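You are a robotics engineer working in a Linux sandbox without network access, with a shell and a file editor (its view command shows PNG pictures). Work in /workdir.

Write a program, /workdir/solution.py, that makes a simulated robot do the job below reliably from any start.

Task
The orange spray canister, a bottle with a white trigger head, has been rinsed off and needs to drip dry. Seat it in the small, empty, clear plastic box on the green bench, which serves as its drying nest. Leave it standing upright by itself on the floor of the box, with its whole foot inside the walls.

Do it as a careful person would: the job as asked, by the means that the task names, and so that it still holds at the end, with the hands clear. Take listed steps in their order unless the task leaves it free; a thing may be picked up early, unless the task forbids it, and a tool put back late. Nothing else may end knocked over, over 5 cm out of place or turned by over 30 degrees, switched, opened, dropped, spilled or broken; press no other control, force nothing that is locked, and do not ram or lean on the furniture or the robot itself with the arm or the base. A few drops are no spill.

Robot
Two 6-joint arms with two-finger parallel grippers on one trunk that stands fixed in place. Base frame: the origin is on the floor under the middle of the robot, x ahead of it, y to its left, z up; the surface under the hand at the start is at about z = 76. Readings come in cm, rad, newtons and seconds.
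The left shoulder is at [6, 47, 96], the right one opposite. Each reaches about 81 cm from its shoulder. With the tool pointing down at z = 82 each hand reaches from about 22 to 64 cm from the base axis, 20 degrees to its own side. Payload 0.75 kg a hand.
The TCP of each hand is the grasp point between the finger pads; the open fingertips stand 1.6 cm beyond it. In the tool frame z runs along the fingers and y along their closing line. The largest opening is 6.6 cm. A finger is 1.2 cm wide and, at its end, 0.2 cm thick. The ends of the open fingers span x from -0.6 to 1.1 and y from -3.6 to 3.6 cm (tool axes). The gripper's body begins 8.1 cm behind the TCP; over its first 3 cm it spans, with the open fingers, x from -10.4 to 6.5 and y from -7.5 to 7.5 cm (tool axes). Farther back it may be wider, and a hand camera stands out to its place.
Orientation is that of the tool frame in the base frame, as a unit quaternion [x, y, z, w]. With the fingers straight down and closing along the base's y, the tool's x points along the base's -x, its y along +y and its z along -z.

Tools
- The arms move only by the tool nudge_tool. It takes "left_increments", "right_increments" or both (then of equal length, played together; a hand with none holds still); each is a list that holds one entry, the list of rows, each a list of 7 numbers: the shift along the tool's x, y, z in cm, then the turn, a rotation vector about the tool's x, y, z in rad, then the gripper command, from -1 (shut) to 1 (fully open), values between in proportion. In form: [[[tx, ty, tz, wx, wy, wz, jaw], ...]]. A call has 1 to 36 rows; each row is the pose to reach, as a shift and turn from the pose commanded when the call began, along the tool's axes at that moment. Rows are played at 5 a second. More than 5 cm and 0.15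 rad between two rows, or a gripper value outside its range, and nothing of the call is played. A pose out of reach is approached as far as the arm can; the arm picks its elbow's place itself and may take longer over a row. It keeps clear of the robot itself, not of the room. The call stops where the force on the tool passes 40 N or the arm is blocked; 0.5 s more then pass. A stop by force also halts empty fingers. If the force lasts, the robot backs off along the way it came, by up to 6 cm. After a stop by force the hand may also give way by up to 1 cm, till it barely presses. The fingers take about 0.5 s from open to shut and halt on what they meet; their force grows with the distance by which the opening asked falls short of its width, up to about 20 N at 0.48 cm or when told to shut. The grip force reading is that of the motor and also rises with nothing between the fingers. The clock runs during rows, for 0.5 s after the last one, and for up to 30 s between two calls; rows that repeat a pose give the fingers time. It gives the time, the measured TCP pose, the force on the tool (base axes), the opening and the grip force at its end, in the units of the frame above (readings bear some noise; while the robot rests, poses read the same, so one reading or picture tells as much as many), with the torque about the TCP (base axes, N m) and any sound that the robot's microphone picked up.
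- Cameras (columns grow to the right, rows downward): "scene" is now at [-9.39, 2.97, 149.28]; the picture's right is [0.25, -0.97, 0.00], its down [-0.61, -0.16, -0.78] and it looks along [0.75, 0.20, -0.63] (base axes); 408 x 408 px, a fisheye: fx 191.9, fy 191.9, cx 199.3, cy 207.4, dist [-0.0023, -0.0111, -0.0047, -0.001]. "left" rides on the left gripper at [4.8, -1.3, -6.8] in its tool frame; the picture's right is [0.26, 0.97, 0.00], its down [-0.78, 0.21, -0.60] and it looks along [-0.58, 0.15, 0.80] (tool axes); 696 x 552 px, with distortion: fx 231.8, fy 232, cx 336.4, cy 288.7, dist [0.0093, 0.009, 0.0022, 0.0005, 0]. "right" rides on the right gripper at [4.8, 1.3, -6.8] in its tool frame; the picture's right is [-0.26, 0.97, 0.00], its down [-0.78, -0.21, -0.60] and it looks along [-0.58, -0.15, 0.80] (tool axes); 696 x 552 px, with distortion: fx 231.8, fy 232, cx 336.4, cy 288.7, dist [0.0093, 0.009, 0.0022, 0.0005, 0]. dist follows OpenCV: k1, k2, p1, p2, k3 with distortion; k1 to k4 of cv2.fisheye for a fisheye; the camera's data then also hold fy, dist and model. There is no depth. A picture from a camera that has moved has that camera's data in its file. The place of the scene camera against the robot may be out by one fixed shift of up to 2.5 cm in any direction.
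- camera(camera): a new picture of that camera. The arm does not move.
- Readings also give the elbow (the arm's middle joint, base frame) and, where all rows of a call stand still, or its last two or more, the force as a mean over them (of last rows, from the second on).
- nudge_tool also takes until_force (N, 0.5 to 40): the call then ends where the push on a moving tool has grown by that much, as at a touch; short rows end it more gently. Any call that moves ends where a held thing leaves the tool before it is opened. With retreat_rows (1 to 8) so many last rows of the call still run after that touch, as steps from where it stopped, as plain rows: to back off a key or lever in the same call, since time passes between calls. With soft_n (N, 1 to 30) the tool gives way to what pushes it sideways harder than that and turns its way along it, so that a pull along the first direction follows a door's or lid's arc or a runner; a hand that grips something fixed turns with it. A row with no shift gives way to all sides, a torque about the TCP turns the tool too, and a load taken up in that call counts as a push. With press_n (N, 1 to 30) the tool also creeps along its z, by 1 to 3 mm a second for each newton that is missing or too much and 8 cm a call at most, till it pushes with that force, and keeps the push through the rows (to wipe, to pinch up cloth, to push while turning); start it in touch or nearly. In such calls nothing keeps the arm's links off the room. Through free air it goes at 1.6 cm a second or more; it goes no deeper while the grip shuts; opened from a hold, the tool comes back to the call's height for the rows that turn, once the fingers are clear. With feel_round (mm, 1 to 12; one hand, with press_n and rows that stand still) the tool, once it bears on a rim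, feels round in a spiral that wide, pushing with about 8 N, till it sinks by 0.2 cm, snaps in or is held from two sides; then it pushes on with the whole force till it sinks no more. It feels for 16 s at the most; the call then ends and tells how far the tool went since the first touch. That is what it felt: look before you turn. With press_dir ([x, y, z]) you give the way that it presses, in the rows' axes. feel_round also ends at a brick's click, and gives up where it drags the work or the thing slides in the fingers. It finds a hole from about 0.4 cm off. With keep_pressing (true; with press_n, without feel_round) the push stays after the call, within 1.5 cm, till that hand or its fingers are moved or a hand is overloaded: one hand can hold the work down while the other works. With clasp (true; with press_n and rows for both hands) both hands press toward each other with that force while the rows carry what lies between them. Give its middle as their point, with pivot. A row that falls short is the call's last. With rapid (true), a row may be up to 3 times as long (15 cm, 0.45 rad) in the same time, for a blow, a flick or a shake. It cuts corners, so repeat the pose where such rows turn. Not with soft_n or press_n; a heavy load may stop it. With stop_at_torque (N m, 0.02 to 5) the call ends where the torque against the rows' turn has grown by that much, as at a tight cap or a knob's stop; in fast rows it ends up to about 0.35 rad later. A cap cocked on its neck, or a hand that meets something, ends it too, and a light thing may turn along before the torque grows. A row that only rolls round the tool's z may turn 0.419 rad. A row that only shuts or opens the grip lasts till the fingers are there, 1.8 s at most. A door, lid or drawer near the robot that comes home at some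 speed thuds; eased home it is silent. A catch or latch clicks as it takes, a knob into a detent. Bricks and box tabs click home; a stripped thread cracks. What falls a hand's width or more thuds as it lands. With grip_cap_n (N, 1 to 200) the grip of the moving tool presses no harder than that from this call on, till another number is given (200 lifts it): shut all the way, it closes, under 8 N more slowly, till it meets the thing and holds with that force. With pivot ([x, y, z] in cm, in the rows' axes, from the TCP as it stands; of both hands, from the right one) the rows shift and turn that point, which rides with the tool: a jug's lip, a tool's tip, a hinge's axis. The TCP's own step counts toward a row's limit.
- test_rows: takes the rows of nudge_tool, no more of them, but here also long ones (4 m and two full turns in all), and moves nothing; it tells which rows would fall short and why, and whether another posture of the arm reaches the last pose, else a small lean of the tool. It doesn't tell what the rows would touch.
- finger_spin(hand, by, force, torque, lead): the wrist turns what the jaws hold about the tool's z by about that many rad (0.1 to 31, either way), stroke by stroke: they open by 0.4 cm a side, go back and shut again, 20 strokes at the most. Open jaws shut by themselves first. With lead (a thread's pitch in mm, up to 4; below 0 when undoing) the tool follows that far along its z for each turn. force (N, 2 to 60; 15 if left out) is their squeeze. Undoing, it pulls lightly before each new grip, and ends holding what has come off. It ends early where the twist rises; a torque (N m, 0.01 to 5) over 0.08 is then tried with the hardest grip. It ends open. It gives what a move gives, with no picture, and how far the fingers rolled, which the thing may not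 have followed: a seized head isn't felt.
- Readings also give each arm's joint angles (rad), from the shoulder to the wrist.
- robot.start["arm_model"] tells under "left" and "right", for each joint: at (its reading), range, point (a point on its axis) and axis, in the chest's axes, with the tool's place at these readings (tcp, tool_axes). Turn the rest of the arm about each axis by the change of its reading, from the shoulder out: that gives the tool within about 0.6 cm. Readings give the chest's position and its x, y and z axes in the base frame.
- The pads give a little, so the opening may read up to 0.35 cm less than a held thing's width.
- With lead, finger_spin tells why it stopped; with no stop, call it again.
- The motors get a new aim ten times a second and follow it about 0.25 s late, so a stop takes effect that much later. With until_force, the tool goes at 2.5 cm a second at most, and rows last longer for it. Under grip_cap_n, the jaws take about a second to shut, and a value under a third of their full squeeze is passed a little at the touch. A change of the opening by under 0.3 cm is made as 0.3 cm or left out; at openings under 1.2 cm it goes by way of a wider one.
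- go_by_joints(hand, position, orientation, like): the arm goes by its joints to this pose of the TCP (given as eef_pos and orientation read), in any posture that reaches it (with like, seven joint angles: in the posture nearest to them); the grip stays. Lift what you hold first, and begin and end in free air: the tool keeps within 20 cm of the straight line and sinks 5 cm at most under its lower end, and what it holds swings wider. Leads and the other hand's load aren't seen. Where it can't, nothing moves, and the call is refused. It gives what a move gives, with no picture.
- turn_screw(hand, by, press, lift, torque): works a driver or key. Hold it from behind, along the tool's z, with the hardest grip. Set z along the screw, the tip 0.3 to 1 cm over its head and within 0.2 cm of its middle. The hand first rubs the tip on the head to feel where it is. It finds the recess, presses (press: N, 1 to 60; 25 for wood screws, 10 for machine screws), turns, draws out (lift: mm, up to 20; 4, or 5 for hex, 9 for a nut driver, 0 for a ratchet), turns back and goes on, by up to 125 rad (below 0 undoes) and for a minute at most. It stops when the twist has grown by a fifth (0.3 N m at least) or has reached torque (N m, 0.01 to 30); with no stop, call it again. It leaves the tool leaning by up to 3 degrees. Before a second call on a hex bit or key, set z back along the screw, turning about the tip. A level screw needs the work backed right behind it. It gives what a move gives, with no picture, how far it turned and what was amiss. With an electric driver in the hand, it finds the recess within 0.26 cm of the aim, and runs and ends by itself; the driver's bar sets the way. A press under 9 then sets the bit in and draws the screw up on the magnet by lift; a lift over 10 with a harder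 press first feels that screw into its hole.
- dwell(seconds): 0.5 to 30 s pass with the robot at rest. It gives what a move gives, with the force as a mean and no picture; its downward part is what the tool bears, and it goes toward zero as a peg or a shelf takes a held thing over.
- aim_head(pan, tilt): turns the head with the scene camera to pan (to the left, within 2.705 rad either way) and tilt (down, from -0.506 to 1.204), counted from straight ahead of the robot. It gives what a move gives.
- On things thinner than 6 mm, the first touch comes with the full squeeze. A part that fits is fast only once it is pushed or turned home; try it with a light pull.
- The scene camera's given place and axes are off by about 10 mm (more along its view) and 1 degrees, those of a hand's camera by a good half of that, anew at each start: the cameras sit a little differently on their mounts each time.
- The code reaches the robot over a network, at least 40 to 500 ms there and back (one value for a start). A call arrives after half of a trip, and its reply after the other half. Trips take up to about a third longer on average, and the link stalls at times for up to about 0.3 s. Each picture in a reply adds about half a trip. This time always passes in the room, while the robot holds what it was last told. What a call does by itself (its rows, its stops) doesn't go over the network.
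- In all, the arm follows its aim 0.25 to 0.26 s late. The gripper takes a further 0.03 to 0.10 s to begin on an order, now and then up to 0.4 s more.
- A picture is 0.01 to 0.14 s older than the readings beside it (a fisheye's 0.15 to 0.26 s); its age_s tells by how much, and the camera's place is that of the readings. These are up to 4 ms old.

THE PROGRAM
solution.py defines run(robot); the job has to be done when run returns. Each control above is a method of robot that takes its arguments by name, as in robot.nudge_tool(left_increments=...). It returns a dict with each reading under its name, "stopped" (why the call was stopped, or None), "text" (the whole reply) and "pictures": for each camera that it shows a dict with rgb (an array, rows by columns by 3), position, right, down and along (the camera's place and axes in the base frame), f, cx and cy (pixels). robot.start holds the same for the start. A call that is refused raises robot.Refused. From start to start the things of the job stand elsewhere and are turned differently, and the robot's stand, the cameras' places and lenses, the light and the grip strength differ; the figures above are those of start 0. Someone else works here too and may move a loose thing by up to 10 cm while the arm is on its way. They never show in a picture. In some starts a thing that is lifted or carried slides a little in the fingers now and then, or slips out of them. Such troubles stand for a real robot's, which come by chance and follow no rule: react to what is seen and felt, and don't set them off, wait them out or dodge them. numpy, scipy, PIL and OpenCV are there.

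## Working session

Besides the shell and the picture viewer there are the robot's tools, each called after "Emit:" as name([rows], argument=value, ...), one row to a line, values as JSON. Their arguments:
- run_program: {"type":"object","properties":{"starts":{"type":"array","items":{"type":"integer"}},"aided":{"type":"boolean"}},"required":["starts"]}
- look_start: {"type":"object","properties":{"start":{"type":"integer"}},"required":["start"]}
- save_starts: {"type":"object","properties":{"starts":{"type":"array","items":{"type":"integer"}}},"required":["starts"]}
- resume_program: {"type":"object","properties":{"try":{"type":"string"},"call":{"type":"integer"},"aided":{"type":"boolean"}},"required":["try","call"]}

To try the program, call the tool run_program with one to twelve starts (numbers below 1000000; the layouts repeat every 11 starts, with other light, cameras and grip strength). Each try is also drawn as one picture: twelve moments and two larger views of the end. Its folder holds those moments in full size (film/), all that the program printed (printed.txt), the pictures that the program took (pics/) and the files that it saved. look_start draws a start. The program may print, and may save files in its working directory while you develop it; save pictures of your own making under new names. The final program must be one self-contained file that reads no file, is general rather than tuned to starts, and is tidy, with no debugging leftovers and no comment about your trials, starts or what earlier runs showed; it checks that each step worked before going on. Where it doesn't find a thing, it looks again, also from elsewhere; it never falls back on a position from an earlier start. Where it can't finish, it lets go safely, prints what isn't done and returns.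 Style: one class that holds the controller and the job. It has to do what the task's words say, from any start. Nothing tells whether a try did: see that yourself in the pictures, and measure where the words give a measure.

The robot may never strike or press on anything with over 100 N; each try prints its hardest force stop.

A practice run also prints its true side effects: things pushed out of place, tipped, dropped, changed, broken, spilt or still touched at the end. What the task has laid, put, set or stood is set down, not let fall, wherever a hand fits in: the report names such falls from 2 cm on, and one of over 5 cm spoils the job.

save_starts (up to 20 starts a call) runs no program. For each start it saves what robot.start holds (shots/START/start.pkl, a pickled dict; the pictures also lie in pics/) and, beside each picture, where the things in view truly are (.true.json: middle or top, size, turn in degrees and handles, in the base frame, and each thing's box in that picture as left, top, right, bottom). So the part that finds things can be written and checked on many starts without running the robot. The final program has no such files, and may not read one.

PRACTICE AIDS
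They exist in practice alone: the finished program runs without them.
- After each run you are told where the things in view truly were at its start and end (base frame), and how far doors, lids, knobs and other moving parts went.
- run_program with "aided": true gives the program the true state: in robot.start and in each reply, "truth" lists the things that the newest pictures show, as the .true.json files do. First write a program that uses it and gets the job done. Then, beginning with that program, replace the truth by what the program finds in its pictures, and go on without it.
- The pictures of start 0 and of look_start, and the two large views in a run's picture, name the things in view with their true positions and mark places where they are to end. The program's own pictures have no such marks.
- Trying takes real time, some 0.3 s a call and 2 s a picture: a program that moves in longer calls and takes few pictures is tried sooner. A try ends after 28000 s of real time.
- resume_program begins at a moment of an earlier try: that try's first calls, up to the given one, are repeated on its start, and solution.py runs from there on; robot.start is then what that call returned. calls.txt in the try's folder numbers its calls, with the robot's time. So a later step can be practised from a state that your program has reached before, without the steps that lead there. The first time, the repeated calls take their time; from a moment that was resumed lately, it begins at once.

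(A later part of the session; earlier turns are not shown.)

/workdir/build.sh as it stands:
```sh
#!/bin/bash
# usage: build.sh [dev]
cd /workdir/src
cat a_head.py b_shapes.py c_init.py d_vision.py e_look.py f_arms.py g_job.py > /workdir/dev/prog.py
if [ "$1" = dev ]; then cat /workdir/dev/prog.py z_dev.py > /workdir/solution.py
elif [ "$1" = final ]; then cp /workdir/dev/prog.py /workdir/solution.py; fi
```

```bash
cd /workdir; cat src/g_job.py; cat src/z_dev.py
```

```text
    # ------------------------------------------------------------------ planning

    def seats(self):
        """The two ways in which the bottle can stand in the middle of the box."""
        seat = upright(self.where["box"], BOX_FLOOR)
        return [seat, compose(seat, HALF_TURN)]

    def seat_for(self, pose):
        return min(self.seats(), key=lambda seat: abs(wrap(heading(seat) - heading(pose))))

    def gap_to_box(self, pose):
        """The gap, seen from above, between the box and the bottle's body at this pose."""
        middle = compose(invert(self.where["box"]), pose)[0][:2]
        return np.linalg.norm(np.maximum(np.abs(middle) - (6.1, 2.5), 0)) - 2 - 4.1

    def over_box(self, pose, by=(3.5, 1.7)):
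        return np.all(np.abs(compose(invert(self.where["box"]), pose)[0][:2]) < by)

    def foot_height(self, pose=None):
        position, axes = self.where["bottle"] if pose is None else pose
        return (FOOT @ axes[2]).min() + position[2] - BENCH

    def free_spot(self, x, y, gap=1.0):
        """The nearest place where the bottle can stand clear of the box and of the bench's edge."""
        spots = (np.array([max(x, self.front), y + by, BENCH]) for by in sorted(range(-30, 31), key=abs))
        return next(spot for spot in spots if self.gap_to_box((spot, np.eye(3))) > gap)

    def raising_path(self, start, goal):
        """Poses of a fallen bottle as it is stood up about its foot, and turned like the goal where it is free to."""
        if lean(start) < FALLEN:
            return []
        height = self.foot_height(start)
        if self.over_box(start, (7.5, 3.5)):
            end = goal = self.seat_for(start)
        else:
            end = max((shifted(start, start[1][:, 2] * way) for way in (2, -2)), key=self.gap_to_box)
        turn = wrap(heading(goal) - heading(start))
        line = path_through([start, (end[0], upright(start)[1])], 2.0, 0.08)
        line = [(position, rot_z(turn * (i + 1) / len(line)) @ axes) for i, (position, axes) in enumerate(line)]
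        return [shifted(pose, UP * (height - self.foot_height(pose))) for pose in line]

    def carry_path(self, start, goal):
        """Poses of the bottle on its way to above the goal: low over the bench, high where the box is near."""
        line = [upright(start)] + path_through([upright(start), upright(goal)], 2.0, 0.2)
        if self.over_box(start) and self.over_box(goal) and apart(line[0], line[-1])[1] < 0.5:
            return [upright(start, LOW)]
        heights = [HIGH if self.gap_to_box(pose) < 3.5 else LOW for pose in line]
        path = [upright(start, heights[0])]
        for a, b, from_height, to_height in zip(line, line[1:], heights, heights[1:]):
            if from_height != to_height:
                path.append(upright(a if to_height > from_height else b, HIGH))
            path.append(upright(b, to_height))
        return path

    def plan(self, start, goals):
        """The easiest way for one hand to take the bottle from the start to one of the goals, or None."""
        box, plans = self.obstacles("box"), []
        for goal in goals:
            turn = abs(wrap(heading(goal) - heading(start)))
            if turn > 2.9:
                continue
            course = [start] + self.raising_path(start, goal)
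            course = path_through(course + self.carry_path(course[-1], goal) + [goal], 2.5, 0.2)
            high = max(pose[0][2] for pose in course) > BENCH + BOX_HEIGHT
            for hand, (number, grasp) in itertools.product(HANDS, enumerate(GRASPS)):
                held, off = grasp["pose"], shifted(grasp["pose"], grasp["out"] * STANDOFF)
                above = shifted(compose(start, off), RISE * UP)
                for joints in self.inverse(hand, above):
                    postures = self.follow(hand, joints, itertools.chain(
                        path_through([above, compose(start, off), compose(start, held)], 2.5),
                        (compose(pose, held) for pose in course),
                        (compose(goal, pose) for pose in path_through([held, off], 2.5))))
                    if postures is not None:
                        stretch = max(np.linalg.norm((compose(pose, held)[0] - self.arm[hand]["shoulder"])[:2])
                                      for pose in (start, goal)) - EASY_REACH
                        cost = (grasp["cost"] + grasp["risk"] * high + self.strain(hand, postures) + turn / 4
                                + max(0, stretch / 4) ** 2 + self.failed.count((hand, number)))
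                        plans.append(dict(grasp, cost=cost, hand=hand, number=number, postures=postures,
                                          start=start, goal=goal, course=course))
        return next((plan for plan in sorted(plans, key=lambda plan: plan["cost"])
                     if all(self.clearance(plan["hand"], q, box, BENCH, 1.2) > 1.5 for q in plan["postures"])), None)

    def choose(self):
        """A plan that ends in the box, or at a spot on the bench from which there is a much better one."""
        start = self.where["bottle"]
        direct = self.plan(start, self.seats())
        options = [(direct["cost"], direct)] if direct else []
        if not direct or direct["cost"] > 1.8:
            x, y = self.where["box"][0][:2]
            spots = [self.free_spot(*start[0][:2]), self.free_spot(0, 0, 4), self.free_spot(x, y + 19, 4),
                     self.free_spot(x, y - 19, 4)]
            for spot, yaw in itertools.product(spots, np.arange(8) * np.pi / 4):
                first = self.plan(start, [(spot, rot_z(yaw))])
                if first:
                    onward = self.plan(first["goal"], self.seats())
                    options.append((first["cost"] + (onward["cost"] + 1 if onward else 20), first))
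        if not options:
            raise RuntimeError("no hand can take the bottle")
        return min(options, key=lambda option: option[0])[1]

    def watch(self, hand, target, keep_out, floor=BENCH + 6):
        """Takes a hand to where its camera sees the target from the side, clear of the balls to keep out of."""
        obstacles = np.vstack([self.obstacles("bottle", "box"), keep_out])
        toward = -np.pi / 2 if hand == "left" else np.pi / 2
        stands = itertools.product((0, 0.25, -0.25, 0.55, -0.55, 0.9, -0.9), (0.55, 0.75, 1.0), (30, 27, 34, 40))
        for swing, dip, distance in sorted(stands, key=lambda s: abs(s[0]) + s[1] + abs(s[2] - 30) / 15):
            for roll in (toward, -toward):
                sight = tool_axes(toward + swing, np.pi / 2 - dip, roll)
                axes = sight @ rot_y(0.14)
                pose = target - sight[:, 2] * distance - axes @ invert(self.tips[hand])[0], axes
                for joints in sorted(self.inverse(hand, pose), key=lambda q: np.abs(q - self.joints(hand)).sum()):
                    way = self.clearance(hand, joints, obstacles, floor) > 3.5 and self.route(hand, joints, floor)
                    if way:
                        self.travel(hand, way)
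                        return True
        return False

    # ------------------------------------------------------------------ the job

    def find(self):
        """Looks for bottle and box, from other places too if they aren't seen."""
        over_all = BENCH + BOTTLE_HEIGHT
        stands = [("right", 0), ("left", 20), ("right", -25), ("left", -5), ("left", 40), ("right", 20)]
        while not all(self.look().values()):
            if not stands:
                raise RuntimeError("bottle and box aren't both to be seen")
            hand, y = stands.pop(0)
            self.move(hand, shifted(self.tool(hand), UP * max(0, over_all + 8 - self.tool(hand)[0][2])))
            self.watch(hand, np.array([36, y, BENCH + 12]), np.zeros((0, 4)), over_all)
        self.front = min(self.front, self.where["box"][0][0] - 2)
        if lean(self.where["bottle"]) < STANDING:
            self.front = min(self.front, self.where["bottle"][0][0])

    def seated(self):
        """Whether the bottle stands upright on the floor of the box, with its whole foot inside the walls."""
        inside = compose(invert(self.where["box"]), self.where["bottle"])
        foot = FOOT @ inside[1].T + inside[0]
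        return lean(inside) < 0.07 and abs(inside[0][2] - BOX_FLOOR) < 0.7 and np.all(np.abs(foot[:, :2]) < (7.4, 3.9))

    def pick(self, plan):
        """Brings the open fingers round the bottle, looking on the way, and shuts them."""
        hand, grasp, out = plan["hand"], plan["pose"], plan["out"]
        way = self.route(hand, plan["postures"][0])
        if not way:
            raise RuntimeError(f"the {hand} hand has no free way to the bottle")
        self.travel(hand, way)
        if hand not in self.calibrated and self.jaw[hand] == 1:
            self.calibrate(hand)
        if plan["jaw"] != self.jaw[hand]:
            self.set_jaws(hand, [plan["jaw"]] * 2)
        before = plan["start"]
        for back in (STANDOFF, 4, 0, 0, 0, None):
            seen = self.look()["bottle"]
            distance, angle = apart(before, self.where["bottle"])
            if not seen or distance > 3 or angle > 0.3:
                raise RuntimeError("the bottle isn't where it was")
            before = self.where["bottle"]
            miss = compose(invert(before), self.tool(hand))
            if np.all(np.abs(miss[0] - grasp[0]) < (0.5, 0.3, 0.35)) and apart(miss, grasp)[1] < 0.08:
                break
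            if back is None:
                raise RuntimeError("the fingers don't settle round the bottle")
            if back < STANDOFF:
                self.hand, self.grasp = hand, dict(plan)
            self.reach(hand, compose(before, shifted(grasp, out * back)), within=0.25 + 0.08 * back)
        self.set_jaws(hand, [0.4, 0.1, -0.2, -0.6, -1, -1, -1])
        if not plan["widths"][0] < self.now[hand + "_gripper_width"] < plan["widths"][1]:
            raise RuntimeError("the fingers haven't shut on the right part of the bottle")
        self.grip, self.stood = compose(invert(self.tool(hand)), before), False

    def holding(self):
        if self.grip is not None and self.now[self.hand + "_gripper_width"] < 1.0:
            self.grip = None
        return self.grip is not None

    def inspect(self):
        """Measures the held bottle against the box."""
        for _ in range(2):
            if not self.holding():
                raise RuntimeError("the bottle has slipped out")
            if all(self.look().values()):
                return
            self.set_jaws(self.hand, [-1])
        raise RuntimeError("the held bottle and the box aren't both to be seen")

    def check_grip(self):
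        """Refuses to carry on with a bottle that has slid to its very top or to the fingertips."""
        tool = invert(self.grip)
        if tool[0][2] > BOTTLE_HEIGHT - 0.8 or -tool[0][:2] @ tool[1][:2, 2] > 1.4:
            raise RuntimeError("the bottle has slid in the fingers")

    def steer(self, *poses, step=1.5, within=0.4):
        """Takes the held bottle through the poses and measures it again."""
        tools = [compose(pose, invert(self.grip)) for pose in poses]
        if self.follow(self.hand, self.joints(self.hand), path_through([self.tool(self.hand)] + tools, 2.0)) is None:
            raise RuntimeError("the arm can't take the bottle there")
        self.reach(self.hand, *tools, step=step, within=within)
        self.inspect()

    def align(self, height):
        """Brings the held bottle upright over the middle of the box, its foot at the height."""
        for _ in range(6):
            bottle = self.where["bottle"]
            seat = self.seat_for(bottle)
            off = compose(invert(seat), bottle)
            in_line = self.over_box(bottle, (1.2, 0.4)) and abs(heading(off)) < 0.08 and lean(off) < 0.05
            if in_line and abs(self.foot_height() - height) < 1.2:
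                return
            if height > BOX_HEIGHT and self.foot_height() < BOX_HEIGHT + 0.8:
                self.steer(shifted(bottle, UP * (height - self.foot_height())))
            elif height < BOX_HEIGHT and not self.over_box(bottle):
                raise RuntimeError("the bottle isn't over the box")
            else:
                self.steer(upright(seat, height), step=1.5 if height > BOX_HEIGHT else 0.8)
        raise RuntimeError("the bottle doesn't come in line with the box")

    def set_down(self, floor):
        """Lowers the held bottle until its foot bears on the floor, and lets go once it stands upright."""
        for doubt in (0.35, 0.7, 1.0, 1.0, 1.0):
            if lean(self.where["bottle"]) > STANDING:
                self.steer(upright(self.where["bottle"], max(floor + 0.5, self.foot_height())), step=0.8)
            self.move(self.hand, shifted(self.tool(self.hand), -UP * (self.foot_height() - floor + 0.7)), step=0.6)
            self.inspect()
            if self.foot_height() - floor < doubt and lean(self.where["bottle"]) < STANDING:
                self.stood = True
                return self.let_go()
        raise RuntimeError("the bottle doesn't come to stand")

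    def let_go(self):
        """Opens the hand that is at the bottle and takes it away the way it came."""
        hand, grasp, self.grip = self.hand, self.grasp, None
        if self.jaw[hand] < grasp["jaw"]:
            self.play(hand, path_through([self.aim[hand], self.reading(hand)], 2.0))
            self.set_jaws(hand, np.minimum([-0.25, -0.1, 0.1, 0.4, 0.7, 1, 1], grasp["jaw"]))
        self.hand, tool = None, self.tool(hand)
        clear = shifted(tool, tool[1] @ grasp["pose"][1].T @ grasp["out"] * (STANDOFF - 1))
        self.move(hand, clear, shifted(clear, RISE * UP))

    def transfer(self, plan):
        """Carries the bottle to the plan's goal and stands it there."""
        keep_out = [self.balls(plan["hand"], q) for q in plan["postures"][::3]]
        keep_out += [placed(SHAPES["bottle"]["balls"], pose) for pose in plan["course"][::3]]
        into_box = self.over_box(plan["goal"])
        self.watch(self.other(plan["hand"]), upright(plan["goal"], 7)[0], np.vstack(keep_out))
        self.failed.append((plan["hand"], plan["number"]))
        self.pick(plan)
        raising = self.raising_path(self.where["bottle"], plan["goal"])
        for first in range(0, len(raising), 7):
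            self.steer(*raising[first:first + 7], step=1.0, within=1.0)
        self.steer(self.carry_path(self.where["bottle"], plan["goal"])[0], step=1.0, within=1.0)
        self.check_grip()
        path = self.carry_path(self.where["bottle"], self.seat_for(plan["goal"]) if into_box else plan["goal"])
        rise = [i for i, pose in enumerate(path) if pose[0][2] > BENCH + BOX_HEIGHT]
        if not into_box:
            self.steer(*path)
        elif rise:
            if self.foot_height() < BOX_HEIGHT:
                self.steer(*path[:rise[0] + 1], within=0.8)
                self.check_grip()
            self.align(HIGH)
        if into_box:
            self.align(BOX_HEIGHT - 2.5)
        self.set_down(BOX_FLOOR if into_box else 0)
        self.failed.pop()

    def recover(self):
        """After a setback: stands a held bottle down at the nearest safe place and takes the hand away."""
        if not self.holding():
            return self.hand and self.let_go()
        self.inspect()
        bottle, height = self.where["bottle"], self.foot_height()
        if height < 0.6 and not STANDING < lean(bottle) < 1.2:
            return self.let_go()
        if self.over_box(bottle):
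            if height > BOX_HEIGHT - 1:
                self.align(HIGH)
            return self.set_down(BOX_FLOOR)
        spot = self.free_spot(*bottle[0][:2]), upright(bottle)[1]
        if apart(spot, upright(bottle))[0] > 1:
            self.steer(upright(spot, max(height, LOW)))
        self.set_down(0)

    def give_up(self):
        """Lowers a bottle that is still held until it bears on something, and takes the hand away."""
        if self.holding():
            down = self.aim[self.hand][1].T @ -UP
            rows = [[*(down * by).tolist(), 0, 0, 0, -1] for by in np.linspace(0, self.foot_height() + 1, 20)]
            self.now = self.robot.nudge_tool(**{self.hand + "_increments": [rows]}, until_force=25)
            self.aim[self.hand] = self.reading(self.hand)
        if self.hand:
            self.let_go()

    def run(self):
        self.now = self.robot.aim_head(pan=0.2, tilt=0.95)
        for hand in HANDS:
            self.calibrate(hand)
        for left in range(ATTEMPTS, -1, -1):
            try:
                self.recover()
                self.find()
                if self.seated() and (self.stood or left < ATTEMPTS // 2):
                    print("The bottle stands upright in the box.")
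                    return
                if left:
                    self.transfer(self.choose())
            except (RuntimeError, self.robot.Refused) as setback:
                print("Setback:", setback)
        print("Not done: the bottle isn't seated in the box.")
        try:
            self.give_up()
        except (RuntimeError, self.robot.Refused) as setback:
            print("Not done: the hand isn't clear;", setback)


def run(robot):
    Job(robot).run()


import sys, time, pickle, traceback
np.set_printoptions(precision=2, suppress=True, linewidth=200)
def fmt(p):
    return f"{p[0]} h{np.degrees(heading(p)):.0f} l{np.degrees(lean(p)):.1f}"
class Spy:
    def __init__(s, robot):
        s.r = robot; s.start = robot.start; s.Refused = robot.Refused; s.T = {}; s.n = 0; s.pics = {}
    def __getattr__(s, name):
        def call(**kw):
            r = getattr(s.r, name)(**kw); s.n += 1
            for t in r.get('truth') or []:
                if t['name'] in ('glue remover spray', 'clear lidded box'): s.T[t['name'][:1]] = t
            if name == 'camera': s.pics.update(r['pictures'])
            if name in ('nudge_tool', 'go_by_joints'):
                h = kw.get('hand') or ('left' if 'left_increments' in kw else 'right')
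                n = len(kw[h + '_increments'][0]) if name == 'nudge_tool' else 'J'
                print(f"   #{s.n} {h[0]} {n} t={r['t']} {np.array(r[h+'_eef_pos'])} F{np.array(r[h+'_contact_force']).round()} w={r[h+'_gripper_width']} g={r[h+'_finger_force']}", r['stopped'] or '', [l for l in r['text'].split('\n') if 'sound' in l or 'heard' in l] or '')
            return r
        return call
class Dev(Job):
    k = 0
    def fuse(self, views, things, matches):
        out = Job.fuse(self, views, things, matches); self.last = out[1]; return out
    def look(self):
        t = time.process_time()
        state = pickle.dumps({k: v for k, v in self.__dict__.items() if k not in ('robot', 'last')} | {'now': {k: v for k, v in self.now.items() if k != 'pictures'}})
        seen = Job.look(self)
        pickle.dump(dict(state=state, pictures=self.robot.pics, truth=self.robot.T), open(f'look_{self.k:02d}.pkl', 'wb'))
        print(f"L{self.k} #{self.robot.n} {time.process_time()-t:.1f}s", ' '.join(f"{th[:3]}/{v['name'][0]}:{e['share']:.2f}({e['count']})" for v, th, e in self.last)); self.k += 1
        W = self.where
        if 'bottle' in W and 'box' in W:
            rel = compose(invert(W['box']), W['bottle'])
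            print('     bottle', fmt(W['bottle']), 'box', fmt(W['box']), 'rel', fmt(rel), end=' ')
            if self.hand:
                m = compose(invert(W['bottle']), self.tool(self.hand)); print('tcp', m[0], 'z', m[1][:, 2], end='')
            print()
        T = self.robot.T
        if len(T) == 2:
            b, x = T['g'], T['c']
            print('     TRUE', b['centre'], 'yaw', b['yaw'], 'tilt', b['tilt'], 'foot', b['foot_top_z'][0], 'box', x['centre'], x['yaw'], x['tilt'], '| est', compose(W['bottle'], (np.array([.65, 0, 11.25]), np.eye(3)))[0] if 'bottle' in W else '', f'{self.foot_height()+BENCH:.1f}' if 'bottle' in W else '')
        return seen
    def choose(self):
        t = time.process_time(); p = Job.choose(self)
        print('PLAN', p['hand'], f"cost {p['cost']:.2f}", 'grasp', p['pose'][0], p['pose'][1][:, 2], 'x', p['pose'][1][:, 0], 'goal', fmt(p['goal']), f'{time.process_time()-t:.1f}s')
        return p
def run(robot):
    global print
    import builtins
    log = open('log.txt', 'w', buffering=1)
    def print(*a, **k):
        builtins.print(*a, **k, file=log)
        if a and isinstance(a[0], str) and a[0].startswith(('Setback', 'Not done', 'The bottle')): builtins.print(*a, **k)
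    try:
        spy = Spy(robot)
        for h in HANDS:
            if robot.start[h + '_gripper_width'] < 6.4: spy.start = dict(spy.start, **spy.nudge_tool(**{h + '_increments': [[[0] * 6 + [1]] * 3]}))
        Dev(spy).run()
    except Exception:
        traceback.print_exc(file=log); raise
```

```bash
cd /workdir; ./build.sh dev; cat sm.py; cat lg.sh; cat dev/t10.py dev/t11.py; nproc
```

```text
import sys,re,glob
for d in sys.argv[1:]:
    L=open(d+'/log.txt').read().split('\n'); out=[]; t=0; t0=None
    for l in L:
        m=re.search(r' t=([\d.]+).* w=([\d.]+) g=([\d.]+)',l)
        if m:
            t=float(m[1])
            if float(m[3])>10 and t0 is None and float(m[2])>1: t0=t; out.append(f'[w{m[2]} g{float(m[3]):.0f}]')
            if float(m[3])<5 and l[8:14].count('r ')+l[8:14].count('l ')>=0 and t0 is not None: t0=None; out.append('|')
            if 'left the tool' in l: out.append(f'OUT@{t-t0:.1f}' if t0 else 'OUT')
        m=re.search(r'tcp \[\s*(\S+)\s+(\S+)\s+([\d.]+)',l)
        if m and t0 is not None: out.append(f'{t-t0:.0f}s:{float(m[3]):.1f}')
        if l.startswith('PLAN'): out.append('P'+l[5]+re.search(r'\] (\[.*?\]) x',l)[1].replace('  ',' '))
        if l.startswith('Setback') and 'left the tool' not in l: out.append('{'+l[9:50]+'}')
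    print(d.split('start')[1],' '.join(out))
#!/bin/bash
# lg.sh dir from to
sed -n "${2:-1},${3:-\$}p" $1/log.txt | sed 's/ box \[[^]]*\] h[^r]* rel/ rel/; s/ box \[[^]]*\] [-0-9.]* [0-9]* | est.*//; s/  */ /g' | cut -c1-190
from off import *
from t6 import desc
import sys
from multiprocessing import Pool
def case(a):
    kind,k=a; rng=np.random.default_rng(k); s=int(rng.choice([0,1,2,3])); J=job(s)
    J.where=truth({t['name']:t for t in json.load(open(f'../shots/{s}/pics/000_scene.true.json'))['things']}); box=J.where['box']
    J.front=min(box[0][0]-2,J.where['bottle'][0][0])
    if kind=='box':
        d=k%2; n=(k//2)%2; roll=rng.uniform(-.45,.45)
        ax=rot_z(np.pi*d)@rot_y(1.34)@rot_z(np.pi*n+roll); b=compose(box,(rot_z(np.pi*d)@[-6.5,0,4.25],ax)); tag=f'd{d} n{n} r{roll:.1f}'
    else:
        while True:
            u=rng.uniform(-np.pi,np.pi); p=np.array([box[0][0]+rng.uniform(-7,8),rng.uniform(-15,35),79.3])
            b=(p,rot_z(u)@rot_y(np.radians(94.5))@rot_z(np.pi/2*rng.choice([-1,1])))
            pts=[shifted(b,b[1][:,2]*z) for z in (3,8,14,19)]
            if min(J.gap_to_box(q) for q in pts)>-1 and pts[1][0][0]>box[0][0]-10: break
        tag=f'{p[:2].round()} u{np.degrees(u):.0f}'
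    J.where['bottle']=b
    try: return f'{s} {tag} '+desc(J,J.choose())
    except RuntimeError as e: return f'{s} {tag} NONE'
if __name__=='__main__':
    with Pool(8) as P:
        for r in P.map(case,[('box',k) for k in range(12)]+[('bench',k) for k in range(100,130)]): print(r)
from off import *
def dbg(s,p,u,side):
  J=job(s); J.where=truth({t['name']:t for t in json.load(open(f'../shots/{s}/pics/000_scene.true.json'))['things']})
  b=(np.array([*p,79.3]),rot_z(np.radians(u))@rot_y(np.radians(94.5))@rot_z(np.pi/2*side)); J.where['bottle']=b
  print('case',s,p,u)
  for yaw in np.arange(8)*np.pi/4:
    g=(np.array([*p,76.]),rot_z(yaw)); c=[b]+J.raising_path(b,g); c=path_through(c+J.carry_path(c[-1],g)+[g],2.5,.2)
    out=f'{np.degrees(wrap(heading(g)-heading(b))):.0f}: '
    for h in HANDS[:1]:
     for n,G in enumerate(GRASPS[:4]):
      held,off=G['pose'],shifted(G['pose'],G['out']*STANDOFF); ab=shifted(compose(b,off),RISE*UP)
      if ab[1][2,2]>-.7: continue
      for q in J.inverse(h,ab):
        P=path_through([ab,compose(b,off),compose(b,held)],2.5)+[compose(p,held) for p in c]+[compose(g,p) for p in path_through([held,off],2.5)]
        k=next((k for k in range(1,len(P)+1) if J.follow(h,q,P[:k]) is None),None)
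        if k is None:
          Q=J.follow(h,q,P); out+=f"ok cl{min(J.clearance(h,x,J.obstacles('box'),BENCH,1.2) for x in Q):.1f} "
        else: Q=J.follow(h,q,P[:k-1]); out+=f'stop {k}/{len(P)} {Q[-1]} '
    print(out)
dbg(1,(33,16),-126,1); dbg(0,(35,12),-21,1); dbg(2,(34,26),37,1)
2
```

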